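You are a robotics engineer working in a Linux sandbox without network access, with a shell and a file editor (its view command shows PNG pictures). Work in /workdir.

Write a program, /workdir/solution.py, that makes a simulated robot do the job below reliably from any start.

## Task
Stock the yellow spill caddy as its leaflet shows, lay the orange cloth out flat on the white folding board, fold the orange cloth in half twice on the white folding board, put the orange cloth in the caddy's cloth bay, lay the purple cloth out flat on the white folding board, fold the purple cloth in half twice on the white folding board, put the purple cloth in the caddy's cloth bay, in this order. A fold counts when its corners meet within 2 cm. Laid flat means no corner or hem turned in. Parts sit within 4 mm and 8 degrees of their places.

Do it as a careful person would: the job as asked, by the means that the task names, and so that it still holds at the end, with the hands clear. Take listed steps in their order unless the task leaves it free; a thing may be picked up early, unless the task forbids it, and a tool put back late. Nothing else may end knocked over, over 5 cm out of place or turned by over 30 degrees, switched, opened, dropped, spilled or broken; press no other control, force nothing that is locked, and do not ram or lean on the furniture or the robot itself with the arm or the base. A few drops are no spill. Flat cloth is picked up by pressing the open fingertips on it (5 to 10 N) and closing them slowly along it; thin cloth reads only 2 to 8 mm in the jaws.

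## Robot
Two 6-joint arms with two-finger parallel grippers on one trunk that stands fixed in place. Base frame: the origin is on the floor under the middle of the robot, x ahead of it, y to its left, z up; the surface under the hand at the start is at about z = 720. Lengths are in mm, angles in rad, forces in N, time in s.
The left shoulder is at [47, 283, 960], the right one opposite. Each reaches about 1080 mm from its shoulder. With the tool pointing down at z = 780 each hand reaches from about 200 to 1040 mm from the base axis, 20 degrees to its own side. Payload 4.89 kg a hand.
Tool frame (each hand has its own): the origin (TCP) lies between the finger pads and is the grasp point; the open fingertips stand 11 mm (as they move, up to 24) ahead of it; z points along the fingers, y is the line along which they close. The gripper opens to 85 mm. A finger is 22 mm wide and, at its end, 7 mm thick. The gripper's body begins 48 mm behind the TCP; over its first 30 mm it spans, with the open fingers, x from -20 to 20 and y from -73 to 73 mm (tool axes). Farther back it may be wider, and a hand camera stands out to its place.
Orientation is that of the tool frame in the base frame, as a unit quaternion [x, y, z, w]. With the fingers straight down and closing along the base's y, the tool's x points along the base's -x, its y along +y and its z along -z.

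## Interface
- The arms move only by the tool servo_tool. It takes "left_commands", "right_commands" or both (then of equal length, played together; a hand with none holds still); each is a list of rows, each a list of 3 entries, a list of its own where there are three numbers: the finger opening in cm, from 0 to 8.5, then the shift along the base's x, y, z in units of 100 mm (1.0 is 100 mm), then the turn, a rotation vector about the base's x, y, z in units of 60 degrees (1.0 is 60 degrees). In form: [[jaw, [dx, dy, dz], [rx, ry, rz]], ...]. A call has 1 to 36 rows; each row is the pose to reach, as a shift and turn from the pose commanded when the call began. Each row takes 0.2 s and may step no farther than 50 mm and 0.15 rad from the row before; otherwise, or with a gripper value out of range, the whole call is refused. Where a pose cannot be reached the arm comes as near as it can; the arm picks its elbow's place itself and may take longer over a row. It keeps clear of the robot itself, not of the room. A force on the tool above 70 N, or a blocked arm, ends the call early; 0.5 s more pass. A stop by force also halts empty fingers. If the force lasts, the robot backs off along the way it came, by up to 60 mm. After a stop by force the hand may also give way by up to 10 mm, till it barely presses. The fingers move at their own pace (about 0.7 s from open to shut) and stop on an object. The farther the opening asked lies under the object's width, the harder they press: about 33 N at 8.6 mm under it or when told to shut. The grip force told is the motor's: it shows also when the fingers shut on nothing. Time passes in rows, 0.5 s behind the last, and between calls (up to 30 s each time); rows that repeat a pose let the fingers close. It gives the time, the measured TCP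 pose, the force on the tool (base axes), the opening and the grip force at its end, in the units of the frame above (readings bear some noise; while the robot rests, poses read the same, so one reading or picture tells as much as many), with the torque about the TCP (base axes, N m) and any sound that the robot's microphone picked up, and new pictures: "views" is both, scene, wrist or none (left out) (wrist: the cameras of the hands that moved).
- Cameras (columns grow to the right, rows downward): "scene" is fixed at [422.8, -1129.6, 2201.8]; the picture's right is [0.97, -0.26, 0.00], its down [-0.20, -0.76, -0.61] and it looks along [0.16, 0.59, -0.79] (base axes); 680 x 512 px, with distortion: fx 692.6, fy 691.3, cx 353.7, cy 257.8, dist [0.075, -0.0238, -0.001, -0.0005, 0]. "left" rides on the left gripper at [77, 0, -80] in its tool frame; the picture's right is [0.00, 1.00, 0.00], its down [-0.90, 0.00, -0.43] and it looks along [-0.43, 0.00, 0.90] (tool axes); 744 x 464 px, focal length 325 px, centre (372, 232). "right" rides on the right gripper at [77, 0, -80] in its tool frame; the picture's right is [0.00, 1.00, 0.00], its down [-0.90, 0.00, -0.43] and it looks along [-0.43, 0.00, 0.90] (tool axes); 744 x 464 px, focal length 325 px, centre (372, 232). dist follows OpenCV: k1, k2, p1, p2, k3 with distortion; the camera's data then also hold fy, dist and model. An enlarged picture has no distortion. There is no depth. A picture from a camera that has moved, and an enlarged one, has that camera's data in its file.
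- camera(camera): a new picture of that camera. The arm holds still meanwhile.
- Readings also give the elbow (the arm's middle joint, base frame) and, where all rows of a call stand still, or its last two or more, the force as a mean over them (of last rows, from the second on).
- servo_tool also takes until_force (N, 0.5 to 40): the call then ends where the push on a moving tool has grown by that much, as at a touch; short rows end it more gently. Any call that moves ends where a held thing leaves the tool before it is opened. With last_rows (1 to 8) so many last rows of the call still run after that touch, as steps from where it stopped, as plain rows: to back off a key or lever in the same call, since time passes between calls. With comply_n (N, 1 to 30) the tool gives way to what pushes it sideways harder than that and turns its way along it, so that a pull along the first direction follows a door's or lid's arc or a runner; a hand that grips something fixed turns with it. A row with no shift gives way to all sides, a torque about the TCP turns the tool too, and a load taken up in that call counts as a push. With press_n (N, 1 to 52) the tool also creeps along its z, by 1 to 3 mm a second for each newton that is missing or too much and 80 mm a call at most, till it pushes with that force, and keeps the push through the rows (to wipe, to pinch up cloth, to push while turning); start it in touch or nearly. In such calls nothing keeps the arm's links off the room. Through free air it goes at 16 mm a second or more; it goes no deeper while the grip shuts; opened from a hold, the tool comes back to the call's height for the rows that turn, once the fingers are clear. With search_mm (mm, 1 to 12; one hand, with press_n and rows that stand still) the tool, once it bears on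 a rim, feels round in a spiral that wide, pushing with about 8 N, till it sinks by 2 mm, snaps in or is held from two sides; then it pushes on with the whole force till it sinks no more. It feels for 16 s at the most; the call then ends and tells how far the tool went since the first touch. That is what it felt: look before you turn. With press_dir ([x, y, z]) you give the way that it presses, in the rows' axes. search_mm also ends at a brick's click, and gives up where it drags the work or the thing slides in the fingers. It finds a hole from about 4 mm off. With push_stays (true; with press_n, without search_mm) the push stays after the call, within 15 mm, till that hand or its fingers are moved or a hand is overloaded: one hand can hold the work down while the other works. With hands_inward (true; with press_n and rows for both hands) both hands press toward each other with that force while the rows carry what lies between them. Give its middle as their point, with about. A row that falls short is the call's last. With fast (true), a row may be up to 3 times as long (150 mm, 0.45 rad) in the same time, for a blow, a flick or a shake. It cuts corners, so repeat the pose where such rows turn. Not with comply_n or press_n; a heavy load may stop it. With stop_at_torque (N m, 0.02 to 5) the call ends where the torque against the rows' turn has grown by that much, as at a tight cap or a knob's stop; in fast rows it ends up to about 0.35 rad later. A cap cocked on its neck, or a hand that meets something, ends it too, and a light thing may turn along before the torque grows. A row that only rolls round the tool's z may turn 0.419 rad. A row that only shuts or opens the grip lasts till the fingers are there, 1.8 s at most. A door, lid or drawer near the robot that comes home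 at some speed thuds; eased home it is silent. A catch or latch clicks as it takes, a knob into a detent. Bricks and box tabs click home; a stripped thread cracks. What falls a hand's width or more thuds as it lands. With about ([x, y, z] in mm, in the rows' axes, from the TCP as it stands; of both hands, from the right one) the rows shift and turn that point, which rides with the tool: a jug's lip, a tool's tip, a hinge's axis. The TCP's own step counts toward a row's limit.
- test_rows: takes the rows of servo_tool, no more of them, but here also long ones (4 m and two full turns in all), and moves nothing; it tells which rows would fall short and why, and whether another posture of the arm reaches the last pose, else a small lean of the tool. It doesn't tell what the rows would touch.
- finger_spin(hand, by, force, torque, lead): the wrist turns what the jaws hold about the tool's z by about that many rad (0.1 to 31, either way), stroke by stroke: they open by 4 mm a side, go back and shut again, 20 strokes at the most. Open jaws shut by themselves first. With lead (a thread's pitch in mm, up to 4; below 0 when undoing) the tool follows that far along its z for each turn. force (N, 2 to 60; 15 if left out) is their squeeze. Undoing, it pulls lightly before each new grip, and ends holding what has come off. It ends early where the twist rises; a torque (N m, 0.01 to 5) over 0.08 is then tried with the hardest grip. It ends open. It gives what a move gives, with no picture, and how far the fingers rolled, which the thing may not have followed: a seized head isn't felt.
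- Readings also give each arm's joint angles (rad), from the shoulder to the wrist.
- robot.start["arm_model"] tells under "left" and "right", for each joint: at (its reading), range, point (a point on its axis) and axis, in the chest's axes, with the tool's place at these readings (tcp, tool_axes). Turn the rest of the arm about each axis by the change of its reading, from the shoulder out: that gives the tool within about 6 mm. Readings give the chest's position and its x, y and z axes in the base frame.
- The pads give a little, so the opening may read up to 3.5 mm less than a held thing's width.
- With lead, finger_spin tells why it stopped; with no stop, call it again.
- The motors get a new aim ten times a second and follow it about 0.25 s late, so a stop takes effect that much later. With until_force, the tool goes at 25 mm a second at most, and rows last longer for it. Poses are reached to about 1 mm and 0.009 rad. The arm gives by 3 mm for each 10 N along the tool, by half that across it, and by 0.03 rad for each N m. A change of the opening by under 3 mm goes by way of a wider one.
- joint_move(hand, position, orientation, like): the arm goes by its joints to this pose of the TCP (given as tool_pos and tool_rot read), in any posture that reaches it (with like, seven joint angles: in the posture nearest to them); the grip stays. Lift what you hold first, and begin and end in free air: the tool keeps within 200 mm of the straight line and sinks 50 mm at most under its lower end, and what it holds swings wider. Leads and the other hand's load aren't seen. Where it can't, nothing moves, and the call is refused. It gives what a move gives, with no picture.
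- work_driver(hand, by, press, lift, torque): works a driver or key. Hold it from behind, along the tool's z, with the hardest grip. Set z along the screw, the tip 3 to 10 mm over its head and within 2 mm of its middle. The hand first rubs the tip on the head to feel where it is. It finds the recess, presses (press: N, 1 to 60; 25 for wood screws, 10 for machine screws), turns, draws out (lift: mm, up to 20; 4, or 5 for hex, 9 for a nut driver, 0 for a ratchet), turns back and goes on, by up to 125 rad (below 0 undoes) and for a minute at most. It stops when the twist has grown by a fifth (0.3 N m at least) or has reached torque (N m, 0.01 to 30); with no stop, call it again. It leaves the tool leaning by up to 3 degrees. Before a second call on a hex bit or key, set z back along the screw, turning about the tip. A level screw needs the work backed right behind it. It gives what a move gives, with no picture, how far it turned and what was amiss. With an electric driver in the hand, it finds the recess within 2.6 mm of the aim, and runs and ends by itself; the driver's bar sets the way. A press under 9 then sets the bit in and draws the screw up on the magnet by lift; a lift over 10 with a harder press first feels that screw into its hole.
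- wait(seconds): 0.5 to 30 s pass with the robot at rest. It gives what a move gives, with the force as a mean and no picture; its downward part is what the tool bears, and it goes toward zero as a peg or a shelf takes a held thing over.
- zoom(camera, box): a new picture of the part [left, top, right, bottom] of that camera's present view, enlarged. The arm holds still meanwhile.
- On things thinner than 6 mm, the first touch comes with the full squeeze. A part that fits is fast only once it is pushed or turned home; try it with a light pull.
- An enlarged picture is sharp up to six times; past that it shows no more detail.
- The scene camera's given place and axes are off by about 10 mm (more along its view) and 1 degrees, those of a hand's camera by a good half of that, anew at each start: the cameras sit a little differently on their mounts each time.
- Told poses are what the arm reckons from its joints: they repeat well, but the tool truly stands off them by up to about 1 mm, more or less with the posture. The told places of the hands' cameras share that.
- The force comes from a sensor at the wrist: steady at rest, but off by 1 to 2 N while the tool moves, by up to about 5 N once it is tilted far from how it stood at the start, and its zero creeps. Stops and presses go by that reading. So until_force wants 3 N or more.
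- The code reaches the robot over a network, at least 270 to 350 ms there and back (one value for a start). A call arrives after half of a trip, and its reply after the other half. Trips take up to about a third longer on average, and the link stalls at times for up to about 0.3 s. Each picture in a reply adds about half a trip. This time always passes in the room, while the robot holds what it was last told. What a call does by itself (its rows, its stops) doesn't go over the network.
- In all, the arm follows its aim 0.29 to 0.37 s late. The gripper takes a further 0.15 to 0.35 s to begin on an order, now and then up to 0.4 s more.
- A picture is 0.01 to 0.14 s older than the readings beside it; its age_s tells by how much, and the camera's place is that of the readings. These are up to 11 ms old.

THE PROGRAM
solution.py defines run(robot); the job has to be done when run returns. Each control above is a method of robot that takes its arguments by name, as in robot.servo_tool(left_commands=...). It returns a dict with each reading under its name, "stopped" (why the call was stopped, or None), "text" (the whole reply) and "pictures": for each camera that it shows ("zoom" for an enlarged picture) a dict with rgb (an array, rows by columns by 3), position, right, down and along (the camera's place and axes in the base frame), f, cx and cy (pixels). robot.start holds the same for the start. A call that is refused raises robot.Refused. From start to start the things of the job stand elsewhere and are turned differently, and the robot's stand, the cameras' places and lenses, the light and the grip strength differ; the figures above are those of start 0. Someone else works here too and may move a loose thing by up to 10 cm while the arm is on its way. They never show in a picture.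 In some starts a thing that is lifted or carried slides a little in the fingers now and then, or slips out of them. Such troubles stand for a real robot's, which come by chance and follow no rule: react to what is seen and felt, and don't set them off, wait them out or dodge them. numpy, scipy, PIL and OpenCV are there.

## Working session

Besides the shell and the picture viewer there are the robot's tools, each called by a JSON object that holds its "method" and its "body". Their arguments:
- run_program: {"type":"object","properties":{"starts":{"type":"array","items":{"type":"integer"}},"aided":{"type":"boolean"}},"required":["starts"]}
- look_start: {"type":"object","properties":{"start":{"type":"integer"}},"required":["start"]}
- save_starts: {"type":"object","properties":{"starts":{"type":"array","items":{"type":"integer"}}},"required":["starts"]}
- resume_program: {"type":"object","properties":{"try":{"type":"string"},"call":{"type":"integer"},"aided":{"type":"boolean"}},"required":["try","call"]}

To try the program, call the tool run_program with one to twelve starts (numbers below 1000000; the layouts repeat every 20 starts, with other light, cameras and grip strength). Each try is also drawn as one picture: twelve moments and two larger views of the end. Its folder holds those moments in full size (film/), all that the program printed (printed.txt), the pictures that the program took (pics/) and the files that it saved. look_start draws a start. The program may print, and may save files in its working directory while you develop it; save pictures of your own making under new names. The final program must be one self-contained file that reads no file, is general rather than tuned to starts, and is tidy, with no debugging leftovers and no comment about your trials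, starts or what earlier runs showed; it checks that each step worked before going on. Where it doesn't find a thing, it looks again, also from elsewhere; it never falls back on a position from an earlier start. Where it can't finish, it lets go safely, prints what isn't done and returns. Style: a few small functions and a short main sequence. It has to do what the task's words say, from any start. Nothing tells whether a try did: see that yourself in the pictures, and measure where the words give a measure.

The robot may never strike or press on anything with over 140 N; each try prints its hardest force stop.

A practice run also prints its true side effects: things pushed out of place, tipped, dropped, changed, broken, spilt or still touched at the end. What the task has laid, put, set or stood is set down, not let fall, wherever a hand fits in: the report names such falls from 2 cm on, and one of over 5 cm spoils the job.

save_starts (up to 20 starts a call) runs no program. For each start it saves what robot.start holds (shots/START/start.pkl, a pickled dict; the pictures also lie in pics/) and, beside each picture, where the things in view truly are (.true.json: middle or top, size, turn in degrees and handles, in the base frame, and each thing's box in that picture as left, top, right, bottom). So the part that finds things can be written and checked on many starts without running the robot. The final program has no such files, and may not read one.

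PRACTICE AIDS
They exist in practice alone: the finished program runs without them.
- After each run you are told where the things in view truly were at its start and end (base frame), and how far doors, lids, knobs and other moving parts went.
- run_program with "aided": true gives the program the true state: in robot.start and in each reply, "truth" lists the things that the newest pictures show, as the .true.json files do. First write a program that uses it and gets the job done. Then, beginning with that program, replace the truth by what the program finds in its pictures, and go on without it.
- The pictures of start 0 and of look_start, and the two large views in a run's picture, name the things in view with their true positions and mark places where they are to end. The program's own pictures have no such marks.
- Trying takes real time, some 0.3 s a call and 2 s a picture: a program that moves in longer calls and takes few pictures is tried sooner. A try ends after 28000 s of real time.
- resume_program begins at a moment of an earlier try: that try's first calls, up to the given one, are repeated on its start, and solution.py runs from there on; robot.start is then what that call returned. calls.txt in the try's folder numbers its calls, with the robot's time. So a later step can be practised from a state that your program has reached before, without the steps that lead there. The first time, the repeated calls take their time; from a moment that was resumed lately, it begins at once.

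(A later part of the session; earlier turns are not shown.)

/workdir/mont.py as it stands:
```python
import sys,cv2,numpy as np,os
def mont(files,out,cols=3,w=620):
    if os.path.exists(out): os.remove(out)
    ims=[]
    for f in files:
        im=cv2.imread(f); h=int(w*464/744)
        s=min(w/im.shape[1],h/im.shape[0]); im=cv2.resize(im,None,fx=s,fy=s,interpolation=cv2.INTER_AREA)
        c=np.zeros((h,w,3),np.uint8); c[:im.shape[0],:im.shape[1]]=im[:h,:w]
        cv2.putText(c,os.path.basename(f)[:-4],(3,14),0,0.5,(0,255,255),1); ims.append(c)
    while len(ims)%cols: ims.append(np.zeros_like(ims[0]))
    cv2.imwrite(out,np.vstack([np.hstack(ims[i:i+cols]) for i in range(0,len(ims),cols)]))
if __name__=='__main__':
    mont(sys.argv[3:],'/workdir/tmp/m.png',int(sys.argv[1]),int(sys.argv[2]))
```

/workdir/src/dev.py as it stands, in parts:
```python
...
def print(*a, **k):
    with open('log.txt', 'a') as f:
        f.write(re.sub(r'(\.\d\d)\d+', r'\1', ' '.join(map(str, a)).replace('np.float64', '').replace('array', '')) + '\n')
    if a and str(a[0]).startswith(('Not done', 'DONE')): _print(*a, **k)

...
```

{"method": "run_program", "body": {"starts": [93,94,95,96,97,98,99,100,101,102,103,104], "aided": false}}

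```text
start 93: the program ran to its end; ended at 1008 s after 449 calls; force stops 0; side effects: none; picture: runs/083_start93/film.png
truly, at the start (base frame, mm): spill caddy middle [792.0, -415.0, 735.0], turned -92.0 degrees; granule shaker middle [985.0, -201.0, 772.0], turned -112.0 degrees; degreaser bottle middle [751.0, -218.0, 767.0], turned -102.0 degrees; glove tube middle [663.0, -254.0, 762.0], turned -84.0 degrees; waste bag tube middle [867.0, -249.0, 762.0], turned -86.0 degrees; test strip tube middle [878.0, -188.0, 755.0], turned -101.0 degrees; bag tie tube middle [644.0, -201.0, 757.0], turned -65.0 degrees; orange cloth middle [704.0, 321.0, 736.0], its own corners [[745.0, 402.0, 721.0], [621.0, 398.0, 721.0], [648.0, 230.0, 724.0], [787.0, 245.0, 747.0]], 34% lying open; white folding board top [785.0, 30.0, 723.0], turned -90.0 degrees; caddy's cloth bay top [793.0, -384.0, 724.0], turned -92.0 degrees; purple cloth middle [919.0, 318.0, 733.0], its own corners [[958.0, 425.0, 732.0], [866.0, 414.0, 721.0], [864.0, 229.0, 721.0], [1009.0, 255.0, 721.0]], 34% lying open
truly, at the end (base frame, mm): spill caddy middle [792.0, -415.0, 735.0], turned -92.0 degrees; granule shaker middle [920.0, -506.0, 776.0], turned -91.0 degrees; degreaser bottle middle [853.0, -505.0, 771.0], turned -91.0 degrees; glove tube middle [792.0, -502.0, 766.0], turned -91.0 degrees; waste bag tube middle [738.0, -501.0, 766.0], turned -91.0 degrees; test strip tube middle [690.0, -500.0, 759.0], turned -88.0 degrees; bag tie tube middle [648.0, -498.0, 761.0], turned -92.0 degrees; orange cloth middle [866.0, -384.0, 729.0], its own corners [[808.0, -311.0, 729.0], [801.0, -325.0, 725.0], [793.0, -322.0, 726.0], [794.0, -323.0, 729.0]], 28%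 lying open; white folding board top [785.0, 30.0, 723.0], turned -90.0 degrees; caddy's cloth bay top [793.0, -384.0, 724.0], turned -92.0 degrees; purple cloth middle [712.0, -381.0, 730.0], its own corners [[788.0, -328.0, 728.0], [772.0, -320.0, 738.0], [786.0, -321.0, 729.0], [785.0, -320.0, 728.0]], 27% lying open
Done: stock the caddy
Done: lay out, fold and stow the orange cloth
Done: lay out, fold and stow the purple cloth

start 94: the program ran to its end; ended at 1173 s after 518 calls; force stops 0; side effects: none; picture: runs/083_start94/film.png
truly, at the start (base frame, mm): spill caddy middle [785.0, -417.0, 735.0], turned -97.0 degrees; granule shaker middle [946.0, -228.0, 772.0], turned -105.0 degrees; degreaser bottle middle [768.0, -189.0, 767.0], turned -91.0 degrees; glove tube middle [638.0, -205.0, 762.0], turned -84.0 degrees; waste bag tube middle [878.0, -240.0, 762.0], turned -107.0 degrees; test strip tube middle [819.0, -196.0, 755.0], turned -111.0 degrees; bag tie tube middle [697.0, -197.0, 757.0], turned -84.0 degrees; orange cloth middle [704.0, 321.0, 736.0], its own corners [[745.0, 402.0, 721.0], [621.0, 398.0, 721.0], [648.0, 230.0, 724.0], [787.0, 245.0, 747.0]], 34% lying open; white folding board top [785.0, 30.0, 723.0], turned -90.0 degrees; caddy's cloth bay top [789.0, -387.0, 724.0], turned -97.0 degrees; purple cloth middle [919.0, 318.0, 733.0], its own corners [[958.0, 425.0, 732.0], [866.0, 414.0, 721.0], [864.0, 229.0, 721.0], [1009.0, 255.0, 721.0]], 34% lying open
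truly, at the end (base frame, mm): spill caddy middle [785.0, -417.0, 735.0], turned -97.0 degrees; granule shaker middle [903.0, -520.0, 776.0], turned -96.0 degrees; degreaser bottle middle [837.0, -513.0, 771.0], turned -99.0 degrees; glove tube middle [778.0, -506.0, 766.0], turned -98.0 degrees; waste bag tube middle [725.0, -499.0, 766.0], turned -98.0 degrees; test strip tube middle [676.0, -493.0, 759.0], turned -98.0 degrees; bag tie tube middle [634.0, -486.0, 761.0], turned -99.0 degrees; orange cloth middle [870.0, -392.0, 731.0], its own corners [[804.0, -326.0, 727.0], [802.0, -329.0, 728.0], [794.0, -326.0, 731.0], [812.0, -326.0, 734.0]], 27% lying open; white folding board top [785.0, 30.0, 723.0], turned -90.0 degrees; caddy's cloth bay top [789.0, -387.0, 724.0], turned -97.0 degrees; purple cloth middle [705.0, -375.0, 729.0], its own corners [[786.0, -323.0, 740.0], [786.0, -318.0, 732.0], [775.0, -317.0, 725.0], [774.0, -325.0, 738.0]], 28% lying open
Done: stock the caddy
Done: lay out, fold and stow the orange cloth
Done: lay out, fold and stow the purple cloth

start 95: the program ran to its end; ended at 974 s after 427 calls; force stops 0; side effects: none; picture: runs/083_start95/film.png
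truly, at the start (base frame, mm): spill caddy middle [848.0, -409.0, 735.0], turned -75.0 degrees; granule shaker middle [945.0, -192.0, 772.0], turned -87.0 degrees; degreaser bottle middle [764.0, -193.0, 767.0], turned -91.0 degrees; glove tube middle [631.0, -203.0, 762.0], turned -119.0 degrees; waste bag tube middle [885.0, -189.0, 762.0], turned -93.0 degrees; test strip tube middle [844.0, -180.0, 755.0], turned -84.0 degrees; bag tie tube middle [714.0, -187.0, 757.0], turned -87.0 degrees; orange cloth middle [704.0, 321.0, 736.0], its own corners [[745.0, 402.0, 721.0], [621.0, 398.0, 721.0], [648.0, 230.0, 724.0], [787.0, 245.0, 747.0]], 34% lying open; white folding board top [785.0, 30.0, 723.0], turned -90.0 degrees; caddy's cloth bay top [840.0, -379.0, 724.0], turned -75.0 degrees; purple cloth middle [919.0, 318.0, 733.0], its own corners [[958.0, 425.0, 732.0], [866.0, 414.0, 721.0], [864.0, 229.0, 721.0], [1009.0, 255.0, 721.0]], 34% lying open
truly, at the end (base frame, mm): spill caddy middle [848.0, -409.0, 735.0], turned -75.0 degrees; granule shaker middle [996.0, -459.0, 776.0], turned -76.0 degrees; degreaser bottle middle [931.0, -477.0, 771.0], turned -76.0 degrees; glove tube middle [874.0, -492.0, 766.0], turned -76.0 degrees; waste bag tube middle [821.0, -506.0, 766.0], turned -75.0 degrees; test strip tube middle [775.0, -518.0, 759.0], turned -73.0 degrees; bag tie tube middle [734.0, -529.0, 761.0], turned -75.0 degrees; orange cloth middle [913.0, -360.0, 731.0], its own corners [[829.0, -321.0, 725.0], [828.0, -325.0, 727.0], [821.0, -321.0, 731.0], [836.0, -314.0, 734.0]], 28% lying open; white folding board top [785.0, 30.0, 723.0], turned -90.0 degrees; caddy's cloth bay top [840.0, -379.0, 724.0], turned -75.0 degrees; purple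 cloth middle [762.0, -400.0, 730.0], its own corners [[806.0, -319.0, 730.0], [803.0, -327.0, 736.0], [816.0, -324.0, 735.0], [819.0, -320.0, 733.0]], 28% lying open
Done: stock the caddy
Done: lay out, fold and stow the orange cloth
Done: lay out, fold and stow the purple cloth

start 96: the program ran to its end; ended at 1089 s after 475 calls; force stops 0; side effects: none; picture: runs/083_start96/film.png
truly, at the start (base frame, mm): spill caddy middle [772.0, -411.0, 735.0], turned -93.0 degrees; granule shaker middle [929.0, -229.0, 772.0], turned -83.0 degrees; degreaser bottle middle [762.0, -233.0, 767.0], turned -105.0 degrees; glove tube middle [617.0, -235.0, 762.0], turned -92.0 degrees; waste bag tube middle [869.0, -204.0, 762.0], turned -75.0 degrees; test strip tube middle [816.0, -181.0, 755.0], turned -82.0 degrees; bag tie tube middle [672.0, -227.0, 757.0], turned -104.0 degrees; orange cloth middle [704.0, 321.0, 736.0], its own corners [[745.0, 402.0, 721.0], [621.0, 398.0, 721.0], [648.0, 230.0, 724.0], [787.0, 245.0, 747.0]], 34% lying open; white folding board top [785.0, 30.0, 723.0], turned -90.0 degrees; caddy's cloth bay top [774.0, -380.0, 724.0], turned -93.0 degrees; purple cloth middle [919.0, 318.0, 733.0], its own corners [[958.0, 425.0, 732.0], [866.0, 414.0, 721.0], [864.0, 229.0, 721.0], [1009.0, 255.0, 721.0]], 34% lying open
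truly, at the end (base frame, mm): spill caddy middle [773.0, -411.0, 735.0], turned -93.0 degrees; granule shaker middle [898.0, -506.0, 776.0], turned -95.0 degrees; degreaser bottle middle [831.0, -502.0, 771.0], turned -94.0 degrees; glove tube middle [771.0, -499.0, 766.0], turned -93.0 degrees; waste bag tube middle [717.0, -496.0, 766.0], turned -94.0 degrees; test strip tube middle [670.0, -493.0, 759.0], turned -94.0 degrees; bag tie tube middle [626.0, -491.0, 761.0], turned -94.0 degrees; orange cloth middle [849.0, -385.0, 730.0], its own corners [[784.0, -317.0, 725.0], [783.0, -316.0, 729.0], [784.0, -314.0, 732.0], [794.0, -318.0, 735.0]], 27% lying open; white folding board top [785.0, 30.0, 723.0], turned -90.0 degrees; caddy's cloth bay top [774.0, -380.0, 724.0], turned -93.0 degrees; purple cloth middle [693.0, -380.0, 729.0], its own corners [[764.0, -321.0, 730.0], [770.0, -320.0, 729.0], [769.0, -321.0, 727.0], [765.0, -331.0, 725.0]], 28% lying open
Done: stock the caddy
Done: lay out, fold and stow the orange cloth
Setback: the cloth is not in the fingers.
Done: lay out, fold and stow the purple cloth

start 97: the program ran to its end; ended at 1061 s after 471 calls; force stops 0; side effects: none; picture: runs/083_start97/film.png
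truly, at the start (base frame, mm): spill caddy middle [845.0, -399.0, 735.0], turned -94.0 degrees; granule shaker middle [961.0, -219.0, 772.0], turned -86.0 degrees; degreaser bottle middle [763.0, -206.0, 767.0], turned -96.0 degrees; glove tube middle [624.0, -186.0, 762.0], turned -99.0 degrees; waste bag tube middle [887.0, -226.0, 762.0], turned -79.0 degrees; test strip tube middle [833.0, -216.0, 755.0], turned -88.0 degrees; bag tie tube middle [711.0, -185.0, 757.0], turned -98.0 degrees; orange cloth middle [704.0, 321.0, 736.0], its own corners [[745.0, 402.0, 721.0], [621.0, 398.0, 721.0], [648.0, 230.0, 724.0], [787.0, 245.0, 747.0]], 34% lying open; white folding board top [785.0, 30.0, 723.0], turned -90.0 degrees; caddy's cloth bay top [847.0, -368.0, 724.0], turned -94.0 degrees; purple cloth middle [919.0, 318.0, 733.0], its own corners [[958.0, 425.0, 732.0], [866.0, 414.0, 721.0], [864.0, 229.0, 721.0], [1009.0, 255.0, 721.0]], 34% lying open
truly, at the end (base frame, mm): spill caddy middle [845.0, -399.0, 735.0], turned -94.0 degrees; granule shaker middle [969.0, -497.0, 776.0], turned -96.0 degrees; degreaser bottle middle [903.0, -492.0, 771.0], turned -95.0 degrees; glove tube middle [843.0, -487.0, 766.0], turned -96.0 degrees; waste bag tube middle [789.0, -483.0, 766.0], turned -98.0 degrees; test strip tube middle [741.0, -480.0, 759.0], turned -96.0 degrees; bag tie tube middle [697.0, -477.0, 761.0], turned -96.0 degrees; orange cloth middle [923.0, -374.0, 729.0], its own corners [[859.0, -301.0, 725.0], [857.0, -306.0, 727.0], [857.0, -303.0, 730.0], [865.0, -309.0, 734.0]], 27% lying open; white folding board top [785.0, 30.0, 723.0], turned -90.0 degrees; caddy's cloth bay top [847.0, -368.0, 724.0], turned -94.0 degrees; purple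 cloth middle [766.0, -361.0, 730.0], its own corners [[839.0, -305.0, 729.0], [823.0, -300.0, 737.0], [840.0, -302.0, 734.0], [839.0, -299.0, 733.0]], 27% lying open
Done: stock the caddy
Done: lay out, fold and stow the orange cloth
Done: lay out, fold and stow the purple cloth

start 98: the program ran to its end; ended at 982 s after 435 calls; force stops 0; side effects: none; picture: runs/083_start98/film.png
truly, at the start (base frame, mm): spill caddy middle [836.0, -396.0, 735.0], turned -97.0 degrees; granule shaker middle [978.0, -192.0, 772.0], turned -72.0 degrees; degreaser bottle middle [742.0, -216.0, 767.0], turned -91.0 degrees; glove tube middle [622.0, -253.0, 762.0], turned -94.0 degrees; waste bag tube middle [877.0, -207.0, 762.0], turned -96.0 degrees; test strip tube middle [825.0, -202.0, 755.0], turned -75.0 degrees; bag tie tube middle [694.0, -185.0, 757.0], turned -99.0 degrees; orange cloth middle [704.0, 321.0, 736.0], its own corners [[745.0, 402.0, 721.0], [621.0, 398.0, 721.0], [648.0, 230.0, 724.0], [787.0, 245.0, 747.0]], 34% lying open; white folding board top [785.0, 30.0, 723.0], turned -90.0 degrees; caddy's cloth bay top [840.0, -366.0, 724.0], turned -97.0 degrees; purple cloth middle [919.0, 318.0, 733.0], its own corners [[958.0, 425.0, 732.0], [866.0, 414.0, 721.0], [864.0, 229.0, 721.0], [1009.0, 255.0, 721.0]], 34% lying open
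truly, at the end (base frame, mm): spill caddy middle [836.0, -396.0, 735.0], turned -97.0 degrees; granule shaker middle [954.0, -500.0, 776.0], turned -98.0 degrees; degreaser bottle middle [888.0, -491.0, 771.0], turned -98.0 degrees; glove tube middle [828.0, -483.0, 766.0], turned -99.0 degrees; waste bag tube middle [775.0, -476.0, 766.0], turned -98.0 degrees; test strip tube middle [727.0, -470.0, 759.0], turned -97.0 degrees; bag tie tube middle [685.0, -465.0, 761.0], turned -97.0 degrees; orange cloth middle [912.0, -376.0, 730.0], its own corners [[852.0, -302.0, 725.0], [846.0, -306.0, 728.0], [851.0, -302.0, 732.0], [858.0, -308.0, 734.0]], 27% lying open; white folding board top [785.0, 30.0, 723.0], turned -90.0 degrees; caddy's cloth bay top [840.0, -366.0, 724.0], turned -97.0 degrees; purple cloth middle [756.0, -355.0, 731.0], its own corners [[826.0, -299.0, 725.0], [818.0, -300.0, 739.0], [833.0, -301.0, 727.0], [836.0, -298.0, 725.0]], 28% lying open
Done: stock the caddy
Done: lay out, fold and stow the orange cloth
Setback: the cloth is not in the fingers.
Done: lay out, fold and stow the purple cloth

start 99: the program ran to its end; ended at 1032 s after 467 calls; force stops 0; side effects: none; picture: runs/083_start99/film.png
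truly, at the start (base frame, mm): spill caddy middle [814.0, -406.0, 735.0], turned -83.0 degrees; granule shaker middle [931.0, -212.0, 772.0], turned -105.0 degrees; degreaser bottle middle [760.0, -212.0, 767.0], turned -96.0 degrees; glove tube middle [653.0, -202.0, 762.0], turned -102.0 degrees; waste bag tube middle [859.0, -231.0, 762.0], turned -111.0 degrees; test strip tube middle [840.0, -179.0, 755.0], turned -88.0 degrees; bag tie tube middle [701.0, -185.0, 757.0], turned -93.0 degrees; orange cloth middle [704.0, 321.0, 736.0], its own corners [[745.0, 402.0, 721.0], [621.0, 398.0, 721.0], [648.0, 230.0, 724.0], [787.0, 245.0, 747.0]], 34% lying open; white folding board top [785.0, 30.0, 723.0], turned -90.0 degrees; caddy's cloth bay top [810.0, -375.0, 724.0], turned -83.0 degrees; purple cloth middle [919.0, 318.0, 733.0], its own corners [[958.0, 425.0, 732.0], [866.0, 414.0, 721.0], [864.0, 229.0, 721.0], [1009.0, 255.0, 721.0]], 34% lying open
truly, at the end (base frame, mm): spill caddy middle [814.0, -406.0, 735.0], turned -83.0 degrees; granule shaker middle [954.0, -477.0, 776.0], turned -84.0 degrees; degreaser bottle middle [887.0, -485.0, 771.0], turned -85.0 degrees; glove tube middle [827.0, -492.0, 766.0], turned -84.0 degrees; waste bag tube middle [774.0, -497.0, 766.0], turned -82.0 degrees; test strip tube middle [727.0, -503.0, 759.0], turned -83.0 degrees; bag tie tube middle [684.0, -509.0, 761.0], turned -85.0 degrees; orange cloth middle [882.0, -363.0, 729.0], its own corners [[813.0, -299.0, 725.0], [810.0, -301.0, 726.0], [809.0, -300.0, 732.0], [822.0, -298.0, 732.0]], 27% lying open; white folding board top [785.0, 30.0, 723.0], turned -90.0 degrees; caddy's cloth bay top [810.0, -375.0, 724.0], turned -83.0 degrees;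 purple cloth middle [733.0, -383.0, 728.0], its own corners [[798.0, -304.0, 725.0], [792.0, -310.0, 725.0], [778.0, -312.0, 740.0], [785.0, -306.0, 729.0]], 27% lying open
Setback: a move was stopped (stopped in row 8 (right hand): the held thing left the tool; the commanded pose is now the measured one).
Done: stock the caddy
Done: lay out, fold and stow the orange cloth
Done: lay out, fold and stow the purple cloth

start 100: the program ran to its end; ended at 1114 s after 496 calls; force stops 0; side effects: none; picture: runs/083_start100/film.png
truly, at the start (base frame, mm): spill caddy middle [798.0, -406.0, 735.0], turned -102.0 degrees; granule shaker middle [936.0, -196.0, 772.0], turned -97.0 degrees; degreaser bottle middle [741.0, -199.0, 767.0], turned -84.0 degrees; glove tube middle [620.0, -204.0, 762.0], turned -105.0 degrees; waste bag tube middle [879.0, -211.0, 762.0], turned -90.0 degrees; test strip tube middle [834.0, -180.0, 755.0], turned -93.0 degrees; bag tie tube middle [692.0, -209.0, 757.0], turned -108.0 degrees; orange cloth middle [704.0, 321.0, 736.0], its own corners [[745.0, 402.0, 721.0], [621.0, 398.0, 721.0], [648.0, 230.0, 724.0], [787.0, 245.0, 747.0]], 34% lying open; white folding board top [785.0, 30.0, 723.0], turned -90.0 degrees; caddy's cloth bay top [805.0, -376.0, 724.0], turned -102.0 degrees; purple cloth middle [919.0, 318.0, 733.0], its own corners [[958.0, 425.0, 732.0], [866.0, 414.0, 721.0], [864.0, 229.0, 721.0], [1009.0, 255.0, 721.0]], 34% lying open
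truly, at the end (base frame, mm): spill caddy middle [798.0, -406.0, 735.0], turned -102.0 degrees; granule shaker middle [909.0, -520.0, 776.0], turned -104.0 degrees; degreaser bottle middle [842.0, -505.0, 771.0], turned -104.0 degrees; glove tube middle [783.0, -492.0, 766.0], turned -101.0 degrees; waste bag tube middle [730.0, -481.0, 766.0], turned -103.0 degrees; test strip tube middle [684.0, -471.0, 759.0], turned -103.0 degrees; bag tie tube middle [641.0, -461.0, 761.0], turned -104.0 degrees; orange cloth middle [880.0, -393.0, 729.0], its own corners [[819.0, -317.0, 725.0], [817.0, -323.0, 729.0], [821.0, -316.0, 733.0], [829.0, -319.0, 734.0]], 28% lying open; white folding board top [785.0, 30.0, 723.0], turned -90.0 degrees; caddy's cloth bay top [805.0, -376.0, 724.0], turned -102.0 degrees; purple cloth middle [723.0, -359.0, 730.0], its own corners [[806.0, -311.0, 727.0], [794.0, -322.0, 738.0], [807.0, -325.0, 734.0], [801.0, -320.0, 736.0]], 28% lying open
Done: stock the caddy
Done: lay out, fold and stow the orange cloth
Done: lay out, fold and stow the purple cloth

start 101: the program ran to its end; ended at 1006 s after 448 calls; force stops 0; side effects: none; picture: runs/083_start101/film.png
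truly, at the start (base frame, mm): spill caddy middle [842.0, -416.0, 735.0], turned -93.0 degrees; granule shaker middle [929.0, -235.0, 772.0], turned -104.0 degrees; degreaser bottle middle [765.0, -204.0, 767.0], turned -98.0 degrees; glove tube middle [621.0, -204.0, 762.0], turned -89.0 degrees; waste bag tube middle [819.0, -241.0, 762.0], turned -72.0 degrees; test strip tube middle [871.0, -215.0, 755.0], turned -110.0 degrees; bag tie tube middle [671.0, -207.0, 757.0], turned -89.0 degrees; orange cloth middle [704.0, 321.0, 736.0], its own corners [[745.0, 402.0, 721.0], [621.0, 398.0, 721.0], [648.0, 230.0, 724.0], [787.0, 245.0, 747.0]], 34% lying open; white folding board top [785.0, 30.0, 723.0], turned -90.0 degrees; caddy's cloth bay top [844.0, -385.0, 724.0], turned -93.0 degrees; purple cloth middle [919.0, 318.0, 733.0], its own corners [[958.0, 425.0, 732.0], [866.0, 414.0, 721.0], [864.0, 229.0, 721.0], [1009.0, 255.0, 721.0]], 34% lying open
truly, at the end (base frame, mm): spill caddy middle [842.0, -416.0, 735.0], turned -93.0 degrees; granule shaker middle [969.0, -510.0, 776.0], turned -93.0 degrees; degreaser bottle middle [901.0, -507.0, 771.0], turned -92.0 degrees; glove tube middle [842.0, -504.0, 766.0], turned -93.0 degrees; waste bag tube middle [787.0, -501.0, 766.0], turned -92.0 degrees; test strip tube middle [740.0, -499.0, 759.0], turned -90.0 degrees; bag tie tube middle [697.0, -497.0, 761.0], turned -94.0 degrees; orange cloth middle [917.0, -391.0, 730.0], its own corners [[853.0, -319.0, 739.0], [852.0, -327.0, 725.0], [849.0, -326.0, 727.0], [851.0, -329.0, 729.0]], 26% lying open; white folding board top [785.0, 30.0, 723.0], turned -90.0 degrees; caddy's cloth bay top [844.0, -385.0, 724.0], turned -93.0 degrees; purple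 cloth middle [760.0, -382.0, 730.0], its own corners [[833.0, -323.0, 727.0], [821.0, -323.0, 735.0], [835.0, -327.0, 729.0], [839.0, -328.0, 727.0]], 27% lying open
Done: stock the caddy
Done: lay out, fold and stow the orange cloth
Done: lay out, fold and stow the purple cloth

start 102: the program ran to its end; ended at 1235 s after 541 calls; force stops 0; side effects: none; picture: runs/083_start102/film.png
truly, at the start (base frame, mm): spill caddy middle [829.0, -390.0, 735.0], turned -83.0 degrees; granule shaker middle [948.0, -196.0, 772.0], turned -84.0 degrees; degreaser bottle middle [755.0, -203.0, 767.0], turned -77.0 degrees; glove tube middle [627.0, -210.0, 762.0], turned -108.0 degrees; waste bag tube middle [891.0, -209.0, 762.0], turned -98.0 degrees; test strip tube middle [846.0, -195.0, 755.0], turned -91.0 degrees; bag tie tube middle [691.0, -184.0, 757.0], turned -79.0 degrees; orange cloth middle [704.0, 321.0, 736.0], its own corners [[745.0, 402.0, 721.0], [621.0, 398.0, 721.0], [648.0, 230.0, 724.0], [787.0, 245.0, 747.0]], 34% lying open; white folding board top [785.0, 30.0, 723.0], turned -90.0 degrees; caddy's cloth bay top [825.0, -359.0, 724.0], turned -83.0 degrees; purple cloth middle [919.0, 318.0, 733.0], its own corners [[958.0, 425.0, 732.0], [866.0, 414.0, 721.0], [864.0, 229.0, 721.0], [1009.0, 255.0, 721.0]], 34% lying open
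truly, at the end (base frame, mm): spill caddy middle [829.0, -390.0, 735.0], turned -83.0 degrees; granule shaker middle [970.0, -461.0, 776.0], turned -84.0 degrees; degreaser bottle middle [903.0, -469.0, 771.0], turned -83.0 degrees; glove tube middle [844.0, -477.0, 766.0], turned -83.0 degrees; waste bag tube middle [790.0, -484.0, 766.0], turned -82.0 degrees; test strip tube middle [742.0, -489.0, 759.0], turned -81.0 degrees; bag tie tube middle [699.0, -494.0, 761.0], turned -84.0 degrees; orange cloth middle [902.0, -350.0, 729.0], its own corners [[821.0, -296.0, 728.0], [822.0, -298.0, 729.0], [824.0, -295.0, 732.0], [832.0, -298.0, 734.0]], 27% lying open; white folding board top [785.0, 30.0, 723.0], turned -90.0 degrees; caddy's cloth bay top [825.0, -359.0, 724.0], turned -83.0 degrees; purple cloth middle [742.0, -371.0, 728.0], its own corners [[809.0, -302.0, 739.0], [808.0, -296.0, 733.0], [796.0, -297.0, 725.0], [801.0, -308.0, 736.0]], 27% lying open
Done: stock the caddy
Done: lay out, fold and stow the orange cloth
Setback: the cloth is not in the fingers.
Setback: the cloth is not in the fingers.
Done: lay out, fold and stow the purple cloth

start 103: the program ran to its end; ended at 1052 s after 458 calls; force stops 0; side effects: none; picture: runs/083_start103/film.png
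truly, at the start (base frame, mm): spill caddy middle [847.0, -418.0, 735.0], turned -78.0 degrees; granule shaker middle [937.0, -202.0, 772.0], turned -77.0 degrees; degreaser bottle middle [743.0, -217.0, 767.0], turned -93.0 degrees; glove tube middle [614.0, -215.0, 762.0], turned -91.0 degrees; waste bag tube middle [873.0, -223.0, 762.0], turned -99.0 degrees; test strip tube middle [790.0, -214.0, 755.0], turned -90.0 degrees; bag tie tube middle [661.0, -197.0, 757.0], turned -96.0 degrees; orange cloth middle [704.0, 321.0, 736.0], its own corners [[745.0, 402.0, 721.0], [621.0, 398.0, 721.0], [648.0, 230.0, 724.0], [787.0, 245.0, 747.0]], 34% lying open; white folding board top [785.0, 30.0, 723.0], turned -90.0 degrees; caddy's cloth bay top [840.0, -387.0, 724.0], turned -78.0 degrees; purple cloth middle [919.0, 318.0, 733.0], its own corners [[958.0, 425.0, 732.0], [866.0, 414.0, 721.0], [864.0, 229.0, 721.0], [1009.0, 255.0, 721.0]], 34% lying open
truly, at the end (base frame, mm): spill caddy middle [847.0, -418.0, 735.0], turned -78.0 degrees; granule shaker middle [994.0, -476.0, 776.0], turned -79.0 degrees; degreaser bottle middle [928.0, -490.0, 771.0], turned -78.0 degrees; glove tube middle [868.0, -503.0, 766.0], turned -79.0 degrees; waste bag tube middle [816.0, -514.0, 766.0], turned -78.0 degrees; test strip tube middle [769.0, -523.0, 759.0], turned -78.0 degrees; bag tie tube middle [727.0, -533.0, 761.0], turned -79.0 degrees; orange cloth middle [912.0, -372.0, 730.0], its own corners [[832.0, -320.0, 727.0], [830.0, -330.0, 725.0], [826.0, -336.0, 726.0], [830.0, -329.0, 728.0]], 27% lying open; white folding board top [785.0, 30.0, 723.0], turned -90.0 degrees; caddy's cloth bay top [840.0, -387.0, 724.0], turned -78.0 degrees; purple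 cloth middle [758.0, -409.0, 729.0], its own corners [[825.0, -350.0, 726.0], [813.0, -341.0, 734.0], [824.0, -340.0, 727.0], [824.0, -339.0, 725.0]], 28% lying open
Done: stock the caddy
Done: lay out, fold and stow the orange cloth
Setback: the cloth is not in the fingers.
Done: lay out, fold and stow the purple cloth

start 104: the program ran to its end; ended at 1132 s after 514 calls; force stops 0; side effects: none; picture: runs/083_start104/film.png
truly, at the start (base frame, mm): spill caddy middle [891.0, -396.0, 735.0], turned -88.0 degrees; granule shaker middle [985.0, -197.0, 772.0], turned -106.0 degrees; degreaser bottle middle [763.0, -212.0, 767.0], turned -121.0 degrees; glove tube middle [670.0, -272.0, 762.0], turned -103.0 degrees; waste bag tube middle [910.0, -229.0, 762.0], turned -82.0 degrees; test strip tube middle [853.0, -223.0, 755.0], turned -81.0 degrees; bag tie tube middle [653.0, -219.0, 757.0], turned -106.0 degrees; orange cloth middle [704.0, 321.0, 736.0], its own corners [[745.0, 402.0, 721.0], [621.0, 398.0, 721.0], [648.0, 230.0, 724.0], [787.0, 245.0, 747.0]], 34% lying open; white folding board top [785.0, 30.0, 723.0], turned -90.0 degrees; caddy's cloth bay top [890.0, -365.0, 724.0], turned -88.0 degrees; purple cloth middle [919.0, 318.0, 733.0], its own corners [[958.0, 425.0, 732.0], [866.0, 414.0, 721.0], [864.0, 229.0, 721.0], [1009.0, 255.0, 721.0]], 34% lying open
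truly, at the end (base frame, mm): spill caddy middle [891.0, -396.0, 735.0], turned -88.0 degrees; granule shaker middle [1024.0, -480.0, 776.0], turned -87.0 degrees; degreaser bottle middle [958.0, -482.0, 771.0], turned -87.0 degrees; glove tube middle [898.0, -484.0, 766.0], turned -88.0 degrees; waste bag tube middle [845.0, -486.0, 766.0], turned -88.0 degrees; test strip tube middle [796.0, -487.0, 759.0], turned -89.0 degrees; bag tie tube middle [753.0, -489.0, 761.0], turned -87.0 degrees; orange cloth middle [967.0, -361.0, 729.0], its own corners [[894.0, -299.0, 725.0], [890.0, -303.0, 726.0], [893.0, -300.0, 731.0], [899.0, -304.0, 733.0]], 27% lying open; white folding board top [785.0, 30.0, 723.0], turned -90.0 degrees; caddy's cloth bay top [890.0, -365.0, 724.0], turned -88.0 degrees; purple cloth middle [807.0, -369.0, 730.0], its own corners [[881.0, -311.0, 728.0], [863.0, -303.0, 732.0], [878.0, -303.0, 729.0], [876.0, -300.0, 725.0]], 27% lying open
Done: stock the caddy
Done: lay out, fold and stow the orange cloth
Done: lay out, fold and stow the purple cloth
```

```bash
cd /workdir && cp solution.py old/final_083.py && ls runs/083_start93/ && cat runs/083_start93/printed.txt && cat > tmp/e083.py <<'E'
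import numpy as np
D={93:([[808,-311,729],[801,-325,725],[793,-322,726],[794,-323,729]],[[788,-328,728],[772,-320,738],[786,-321,729],[785,-320,728]]),
94:([[804,-326,727],[802,-329,728],[794,-326,731],[812,-326,734]],[[786,-323,740],[786,-318,732],[775,-317,725],[774,-325,738]]),
95:([[829,-321,725],[828,-325,727],[821,-321,731],[836,-314,734]],[[806,-319,730],[803,-327,736],[816,-324,735],[819,-320,733]]),
96:([[784,-317,725],[783,-316,729],[784,-314,732],[794,-318,735]],[[764,-321,730],[770,-320,729],[769,-321,727],[765,-331,725]]),
97:([[859,-301,725],[857,-306,727],[857,-303,730],[865,-309,734]],[[839,-305,729],[823,-300,737],[840,-302,734],[839,-299,733]]),
98:([[852,-302,725],[846,-306,728],[851,-302,732],[858,-308,734]],[[826,-299,725],[818,-300,739],[833,-301,727],[836,-298,725]]),
99:([[813,-299,725],[810,-301,726],[809,-300,732],[822,-298,732]],[[798,-304,725],[792,-310,725],[778,-312,740],[785,-306,729]]),
100:([[819,-317,725],[817,-323,729],[821,-316,733],[829,-319,734]],[[806,-311,727],[794,-322,738],[807,-325,734],[801,-320,736]]),
101:([[853,-319,739],[852,-327,725],[849,-326,727],[851,-329,729]],[[833,-323,727],[821,-323,735],[835,-327,729],[839,-328,727]]),
102:([[821,-296,728],[822,-298,729],[824,-295,732],[832,-298,734]],[[809,-302,739],[808,-296,733],[796,-297,725],[801,-308,736]]),
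103:([[832,-320,727],[830,-330,725],[826,-336,726],[830,-329,728]],[[825,-350,726],[813,-341,734],[824,-340,727],[824,-339,725]]),
104:([[894,-299,725],[890,-303,726],[893,-300,731],[899,-304,733]],[[881,-311,728],[863,-303,732],[878,-303,729],[876,-300,725]])}
for s,cs in D.items():
    out=[]
    for c in cs:
        c=np.array(c,float); d=np.linalg.norm(c[:,None]-c[None],axis=2); dxy=np.linalg.norm((c[:,None]-c[None])[...,:2],axis=2)
        o=np.argsort(c[:,2])
        out.append('3D %.1f xy %.1f pairs %s'%(d.max(),dxy.max(),d[np.triu_indices(4,1)].round().astype(int)))
    print(s,' | '.join(out))
E
python3 tmp/e083.py; python3 mont.py 6 330 $(for s in 93 94 95 96 97 98 99 100 101 102 103 104; do ls runs/083_start$s/pics/*zoom.png | sort -t/ -k4 -n | tail -1; done)
```

```text
calls.txt
film
film.png
pics
printed.txt
solution.py
Done: stock the caddy
Done: lay out, fold and stow the orange cloth
Done: lay out, fold and stow the purple cloth
93 3D 18.8 xy 18.6 pairs [16 19 18  9  8  3] | 3D 20.5 xy 17.9 pairs [20  7  9 17 16  2]
94 3D 18.2 xy 18.0 pairs [ 4 11 11  9 12 18] | 3D 19.5 xy 13.9 pairs [ 9 20 12 13 15 15]
95 3D 16.8 xy 16.6 pairs [ 5 10 13  9 15 17] | 3D 17.7 xy 17.5 pairs [10 12 13 13 18  5]
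96 3D 14.2 xy 11.2 pairs [ 4  8 14  4 13 11] | 3D 12.7 xy 12.1 pairs [ 6  6 11  2 13 11]
97 3D 13.5 xy 10.0 pairs [ 6  6 13  4 11 11] | 3D 18.6 xy 17.1 pairs [19  6  7 17 17  3]
98 3D 13.6 xy 12.2 pairs [ 8  7 12  8 14  9] | 3D 22.9 xy 18.1 pairs [16  8 10 19 23  5]
99 3D 13.7 xy 13.2 pairs [ 4  8 11  6 14 13] | 3D 26.2 xy 21.5 pairs [ 8 26 14 21  9 14]
100 3D 13.6 xy 12.6 pairs [ 7  8 14  9 14  9] | 3D 19.6 xy 16.3 pairs [20 16 14 14  8  8]
101 3D 16.2 xy 10.2 pairs [16 14 14  4  5  4] | 3D 20.3 xy 18.7 pairs [14  5  8 16 20  5]
102 3D 12.7 xy 11.2 pairs [ 2  5 13  5 11  9] | 3D 19.7 xy 13.9 pairs [ 9 20 10 14 14 16]
103 3D 17.1 xy 17.1 pairs [10 17  9  7  3  8] | 3D 17.0 xy 15.0 pairs [17 10 11 13 14  2]
104 3D 11.4 xy 9.1 pairs [ 6  6 11  7 11  7] | 3D 20.1 xy 19.7 pairs [20  9 12 15 15  5]
```

View /workdir/tmp/m.png

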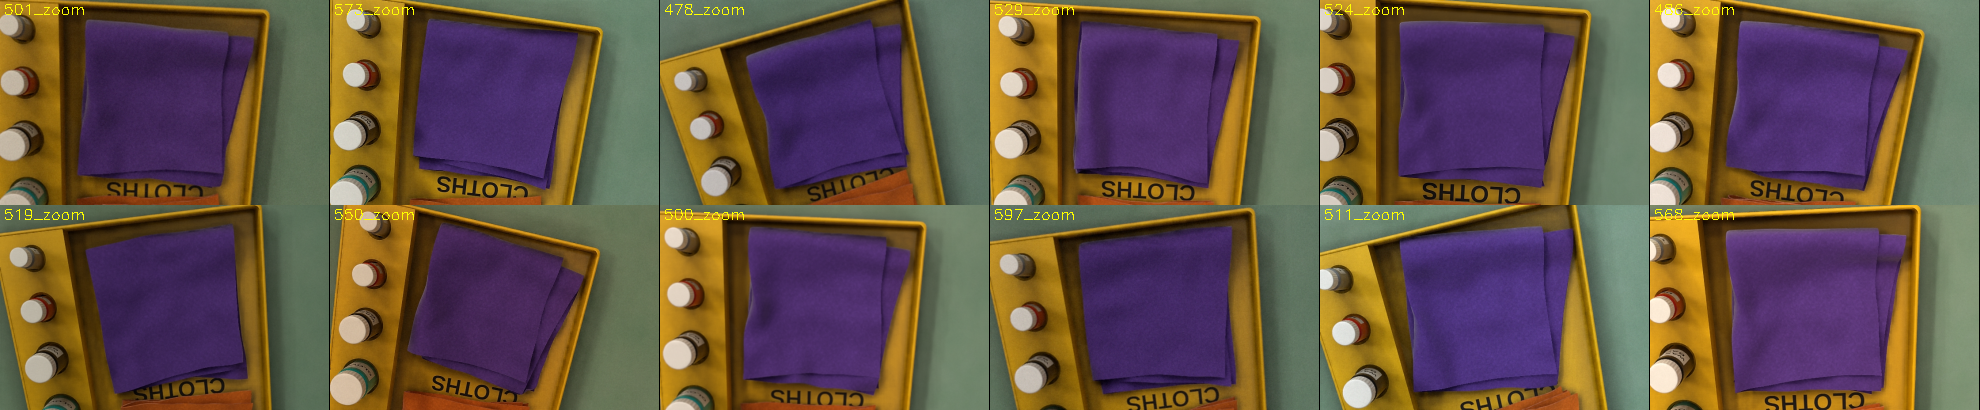

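```bash
cd /workdir && cat tmp/layers.py; python3 tmp/layers.py 075 | grep -v " O " | head -60
```

```text
import sys,glob,re,numpy as np
sys.path.insert(0,'tmp')
from pick import entries
np.set_printoptions(linewidth=220,suppress=True)
def trues(seg): return [np.array(eval(l.strip()[5:l.strip().index(']]')+2])) for l in seg if l.strip().startswith('true')]
def collect(runs):
  out=[]
  for run in runs:
    for d in sorted(glob.glob(f'runs/{run}_start*')):
        E=entries(d); rec=None
        for a,b in zip(E,E[1:]):
            A,B=a['true'],b['true']; seg=a['L'][a['line']:b['line']]
            if b['m']=='FOLDED' and a['o']>0.7:
                o=np.argsort(A[:,0]); rec=dict(s=a['s'],P=a['purple'],top1=set(o[:2]),f1=B,pre1=A,d=d)
            elif b['m']=='FOLDED' and rec:
                o=np.argsort(A[:,0]); top=set(o[:2]); low=set(o[2:]); t1=rec['top1']
                try: order=[(low-t1).pop(),(low&t1).pop(),(top&t1).pop(),(top-t1).pop()]
                except KeyError: rec=None; continue
                mv=np.array([float(x) for x in [l for l in seg if 'lying moved' in l][-1].split('[')[1].strip(' ]').split()]).reshape(2,2)
                fr=np.array([float(x) for x in [l for l in seg if 'front' in l][-1].split('[')[1].strip(' ]').split()]).reshape(4,2)
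                land=trues(seg[[i for i,l in enumerate(seg) if 'landed t' in l][-1]:])[0]
                pre=A
                rec.update(order=order,pre2=pre[order],f2=B[order],f1=rec['f1'][order],mv=mv,front=fr,land=land[order],w=[float(x) for x in re.findall(r' w([\d.]+)',[l for l in seg if 'bitten t' in l][-1])]); out.append(rec)
            elif b['m']=='CARRY' and rec and 'order' in rec:
                i=[i for i,l in enumerate(seg) if 'bitten t' in l][-1]
                yaw=float(re.search(r'yaw=\(?(-?[\d.]+)',[l for l in a['L'] if l.startswith('CADDY')][0]).group(1))
                rec.update(edge=A[rec['order']],bay=B[rec['order']],yaw=yaw,carry=[t[rec['order']] for t in trues(seg[i:])]); rec=None
  return out
def mx(B): return np.linalg.norm(B[:,None]-B[None],axis=2).max()
def rel(B,ang,z0):
    c,s=np.cos(np.radians(ang)),np.sin(np.radians(ang)); r=B[:,:2]-B[:2,:2].mean(0)
    return np.c_[r@[c,s],r@[-s,c],B[:,2]-z0]
if __name__=='__main__':
    R=collect(sys.argv[1:]); M=[]
    for r in R:
        if 'bay' not in r or mx(r['bay'])>40: continue
        f=rel(r['f2'],0,723); e=rel(r['edge'],180,720); b=rel(r['bay'],r['yaw']+(0 if r['P'] else 180),724)
        if r['P']: b[:,1]*=-1
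        M.append((f,e,b,np.full((4,3),r['P'])))
        g=lambda X:' '.join('%3d,%3d,%2d|'%tuple(np.round(x)) for x in X)
        print(r['s'],'P' if r['P'] else 'O','F2',g(f),'%2d'%round(mx(r['f2'])),' edge',g(e),'%2d'%round(mx(r['edge'])),' bay',g(b),'%2d'%round(mx(r['bay'])))
    M=np.array(M)
    for p in (0,1):
        m=M[M[:,3,0,0]==p]
        print('P' if p else 'O'); 
        for k,n in enumerate(('f2','edge','bay')): print(n,m[:,k].mean(0).round(1).tolist(),'sd',m[:,k].std(0).round(1).tolist())
81 P F2  -4,  0, 1|   4,  0,11|   5,  2,13|   1,  6,13| 15  edge  -6,  0,-1|   6,  0, 7|   6,  4, 7|   3,  7, 9| 15  bay  -9,  0,16|   9,  0, 9|  13,  3,10|  10,  6, 7| 22
82 P F2   1,  1, 7|  -1, -1, 7|  -5, -5, 7| -12, -4, 9| 14  edge   1,  1,-1|  -1, -1, 1|  -5, -4, 2| -14, -3, 8| 18  bay   0,  1, 8|   0, -1, 7|  -3, -4, 5|  -8, -2, 1| 12
83 P F2  -2,  2, 1|   2, -2, 2|   6, -6, 5|   0, -2, 6| 13  edge  -3,  2,-6|   3, -2,-6|   9, -4, 0|   2, -3, 2| 15  bay  -7,  2,10|   7, -2,11|  13, -4, 7|   9, -4, 2| 21
84 P F2   1, -2, 3|  -1,  2, 4|   2, -4, 4|  -8, -6,12| 13  edge   1, -2, 0|  -1,  2, 1|   1, -3, 1| -10, -5,12| 16  bay  -1, -1, 6|   1,  1, 5|   4, -5, 4|  -5, -6, 2| 10
85 P F2  -2,  4, 1|   2, -4, 4|  -6, -8, 4| -14,  6,10| 20  edge  -2,  4,-6|   2, -4,-3|  -6, -8, 2| -12,  6,12| 23  bay  -2,  6, 6|   2, -6, 4|  -4, -7, 4|  -7,  9, 1| 17
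86 P F2   1,  2, 8|  -1, -2,10|   3,  6, 9| -13,  8,10| 16  edge   1,  2, 0|  -1, -2, 2|   2,  4, 1| -12, 10, 8| 18  bay   0,  1, 4|   0, -1, 2|   7,  5, 4|  -7, 10, 1| 16
88 P F2  -2,  0, 3|   2,  0, 5|  -6, -2, 5|  -6, 12, 7| 15  edge  -1, -1,-4|   1,  1,-2|  -6, -5, 1|  -9,  9, 6| 16  bay  -5, -1, 3|   5,  1, 2|   0, -6, 1|   0, 11, 1| 16
91 P F2   0,  1, 3|   0, -1, 5|  -2, -3, 5|  -7,  8,10| 13  edge   0,  0,-2|   0,  0, 0|  -3, -3, 1|  -6, 10, 7| 14  bay  -1,  0, 7|   1,  0, 5|   0, -3, 4|  -2,  8, 2| 12
92 P F2  -4,  0, 1|   4,  0, 5|   3,  1, 6|   0, -3, 5|  9  edge  -5,  0,-5|   5,  0,-2|   4,  2, 0|  -1, -2, 0| 10  bay  -8,  0,14|   8,  0, 9|  10,  0, 7|   5, -5, 7| 18
O
f2 [[-1.6, -1.7, 1.3], [1.6, 1.7, 3.9], [1.0, -3.7, 7.8], [-6.4, -4.0, 11.2]] sd [[0.9, 2.4, 0.9], [0.9, 2.4, 2.1], [4.9, 2.7, 3.3], [5.8, 2.8, 2.9]]
edge [[-1.9, -1.7, -5.4], [1.9, 1.7, -1.7], [2.2, -3.5, 2.5], [-5.6, -3.8, 7.7]] sd [[0.9, 2.6, 4.2], [0.9, 2.6, 3.9], [4.1, 2.9, 4.5], [5.2, 3.1, 2.7]]
bay [[-1.8, -1.6, 1.4], [1.8, 1.6, 4.4], [-1.3, -4.8, 8.0], [-10.8, -5.2, 10.6]] sd [[1.1, 2.8, 0.9], [1.1, 2.8, 2.1], [4.6, 2.5, 2.8], [6.1, 3.3, 2.0]]
P
f2 [[-1.2, 0.9, 3.1], [1.2, -0.9, 5.9], [0.1, -1.9, 6.4], [-6.6, 2.8, 9.1]] sd [[1.9, 1.7, 2.5], [1.9, 1.7, 2.8], [4.6, 3.9, 2.8], [5.6, 6.2, 2.5]]
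edge [[-1.4, 0.8, -2.8], [1.4, -0.8, -0.2], [0.2, -1.7, 1.7], [-6.3, 3.3, 7.1]] sd [[2.4, 1.8, 2.3], [2.4, 1.8, 3.5], [5.3, 3.9, 2.0], [6.0, 6.1, 3.8]]
bay [[-3.6, 0.8, 8.2], [3.6, -0.8, 6.0], [4.3, -2.3, 5.1], [-0.8, 2.8, 2.7]] sd [[3.2, 1.9, 4.1], [3.2, 1.9, 3.0], [6.1, 3.8, 2.4], [6.6, 6.6, 2.4]]
```

```bash
cd /workdir && python3 - <<'E'
import glob,os,cv2,numpy as np
ims=[]
for s in (93,94,97,98,99,104):
    zs=sorted(glob.glob(f'runs/083_start{s}/pics/*zoom.png'),key=lambda f:int(os.path.basename(f).split('_')[0]))
    for f in zs[-5:]:
        im=cv2.imread(f); h,w=im.shape[:2]; k=min(380/w,300/h); im=cv2.resize(im,(int(w*k),int(h*k)),interpolation=cv2.INTER_AREA)
        im=cv2.LUT(im,(255*(np.arange(256)/255)**0.6).astype(np.uint8)); c=np.zeros((250,380,3),np.uint8); c[:min(250,im.shape[0]),:im.shape[1]]=im[:250]
        cv2.putText(c,f'{s}:'+os.path.basename(f)[:-9],(2,14),0,0.5,(0,255,255),1); ims.append(c)
cv2.imwrite('tmp/m.png',np.vstack([np.hstack(ims[i:i+5]) for i in range(0,len(ims),5)]))
E
```

```text
(no output)
```

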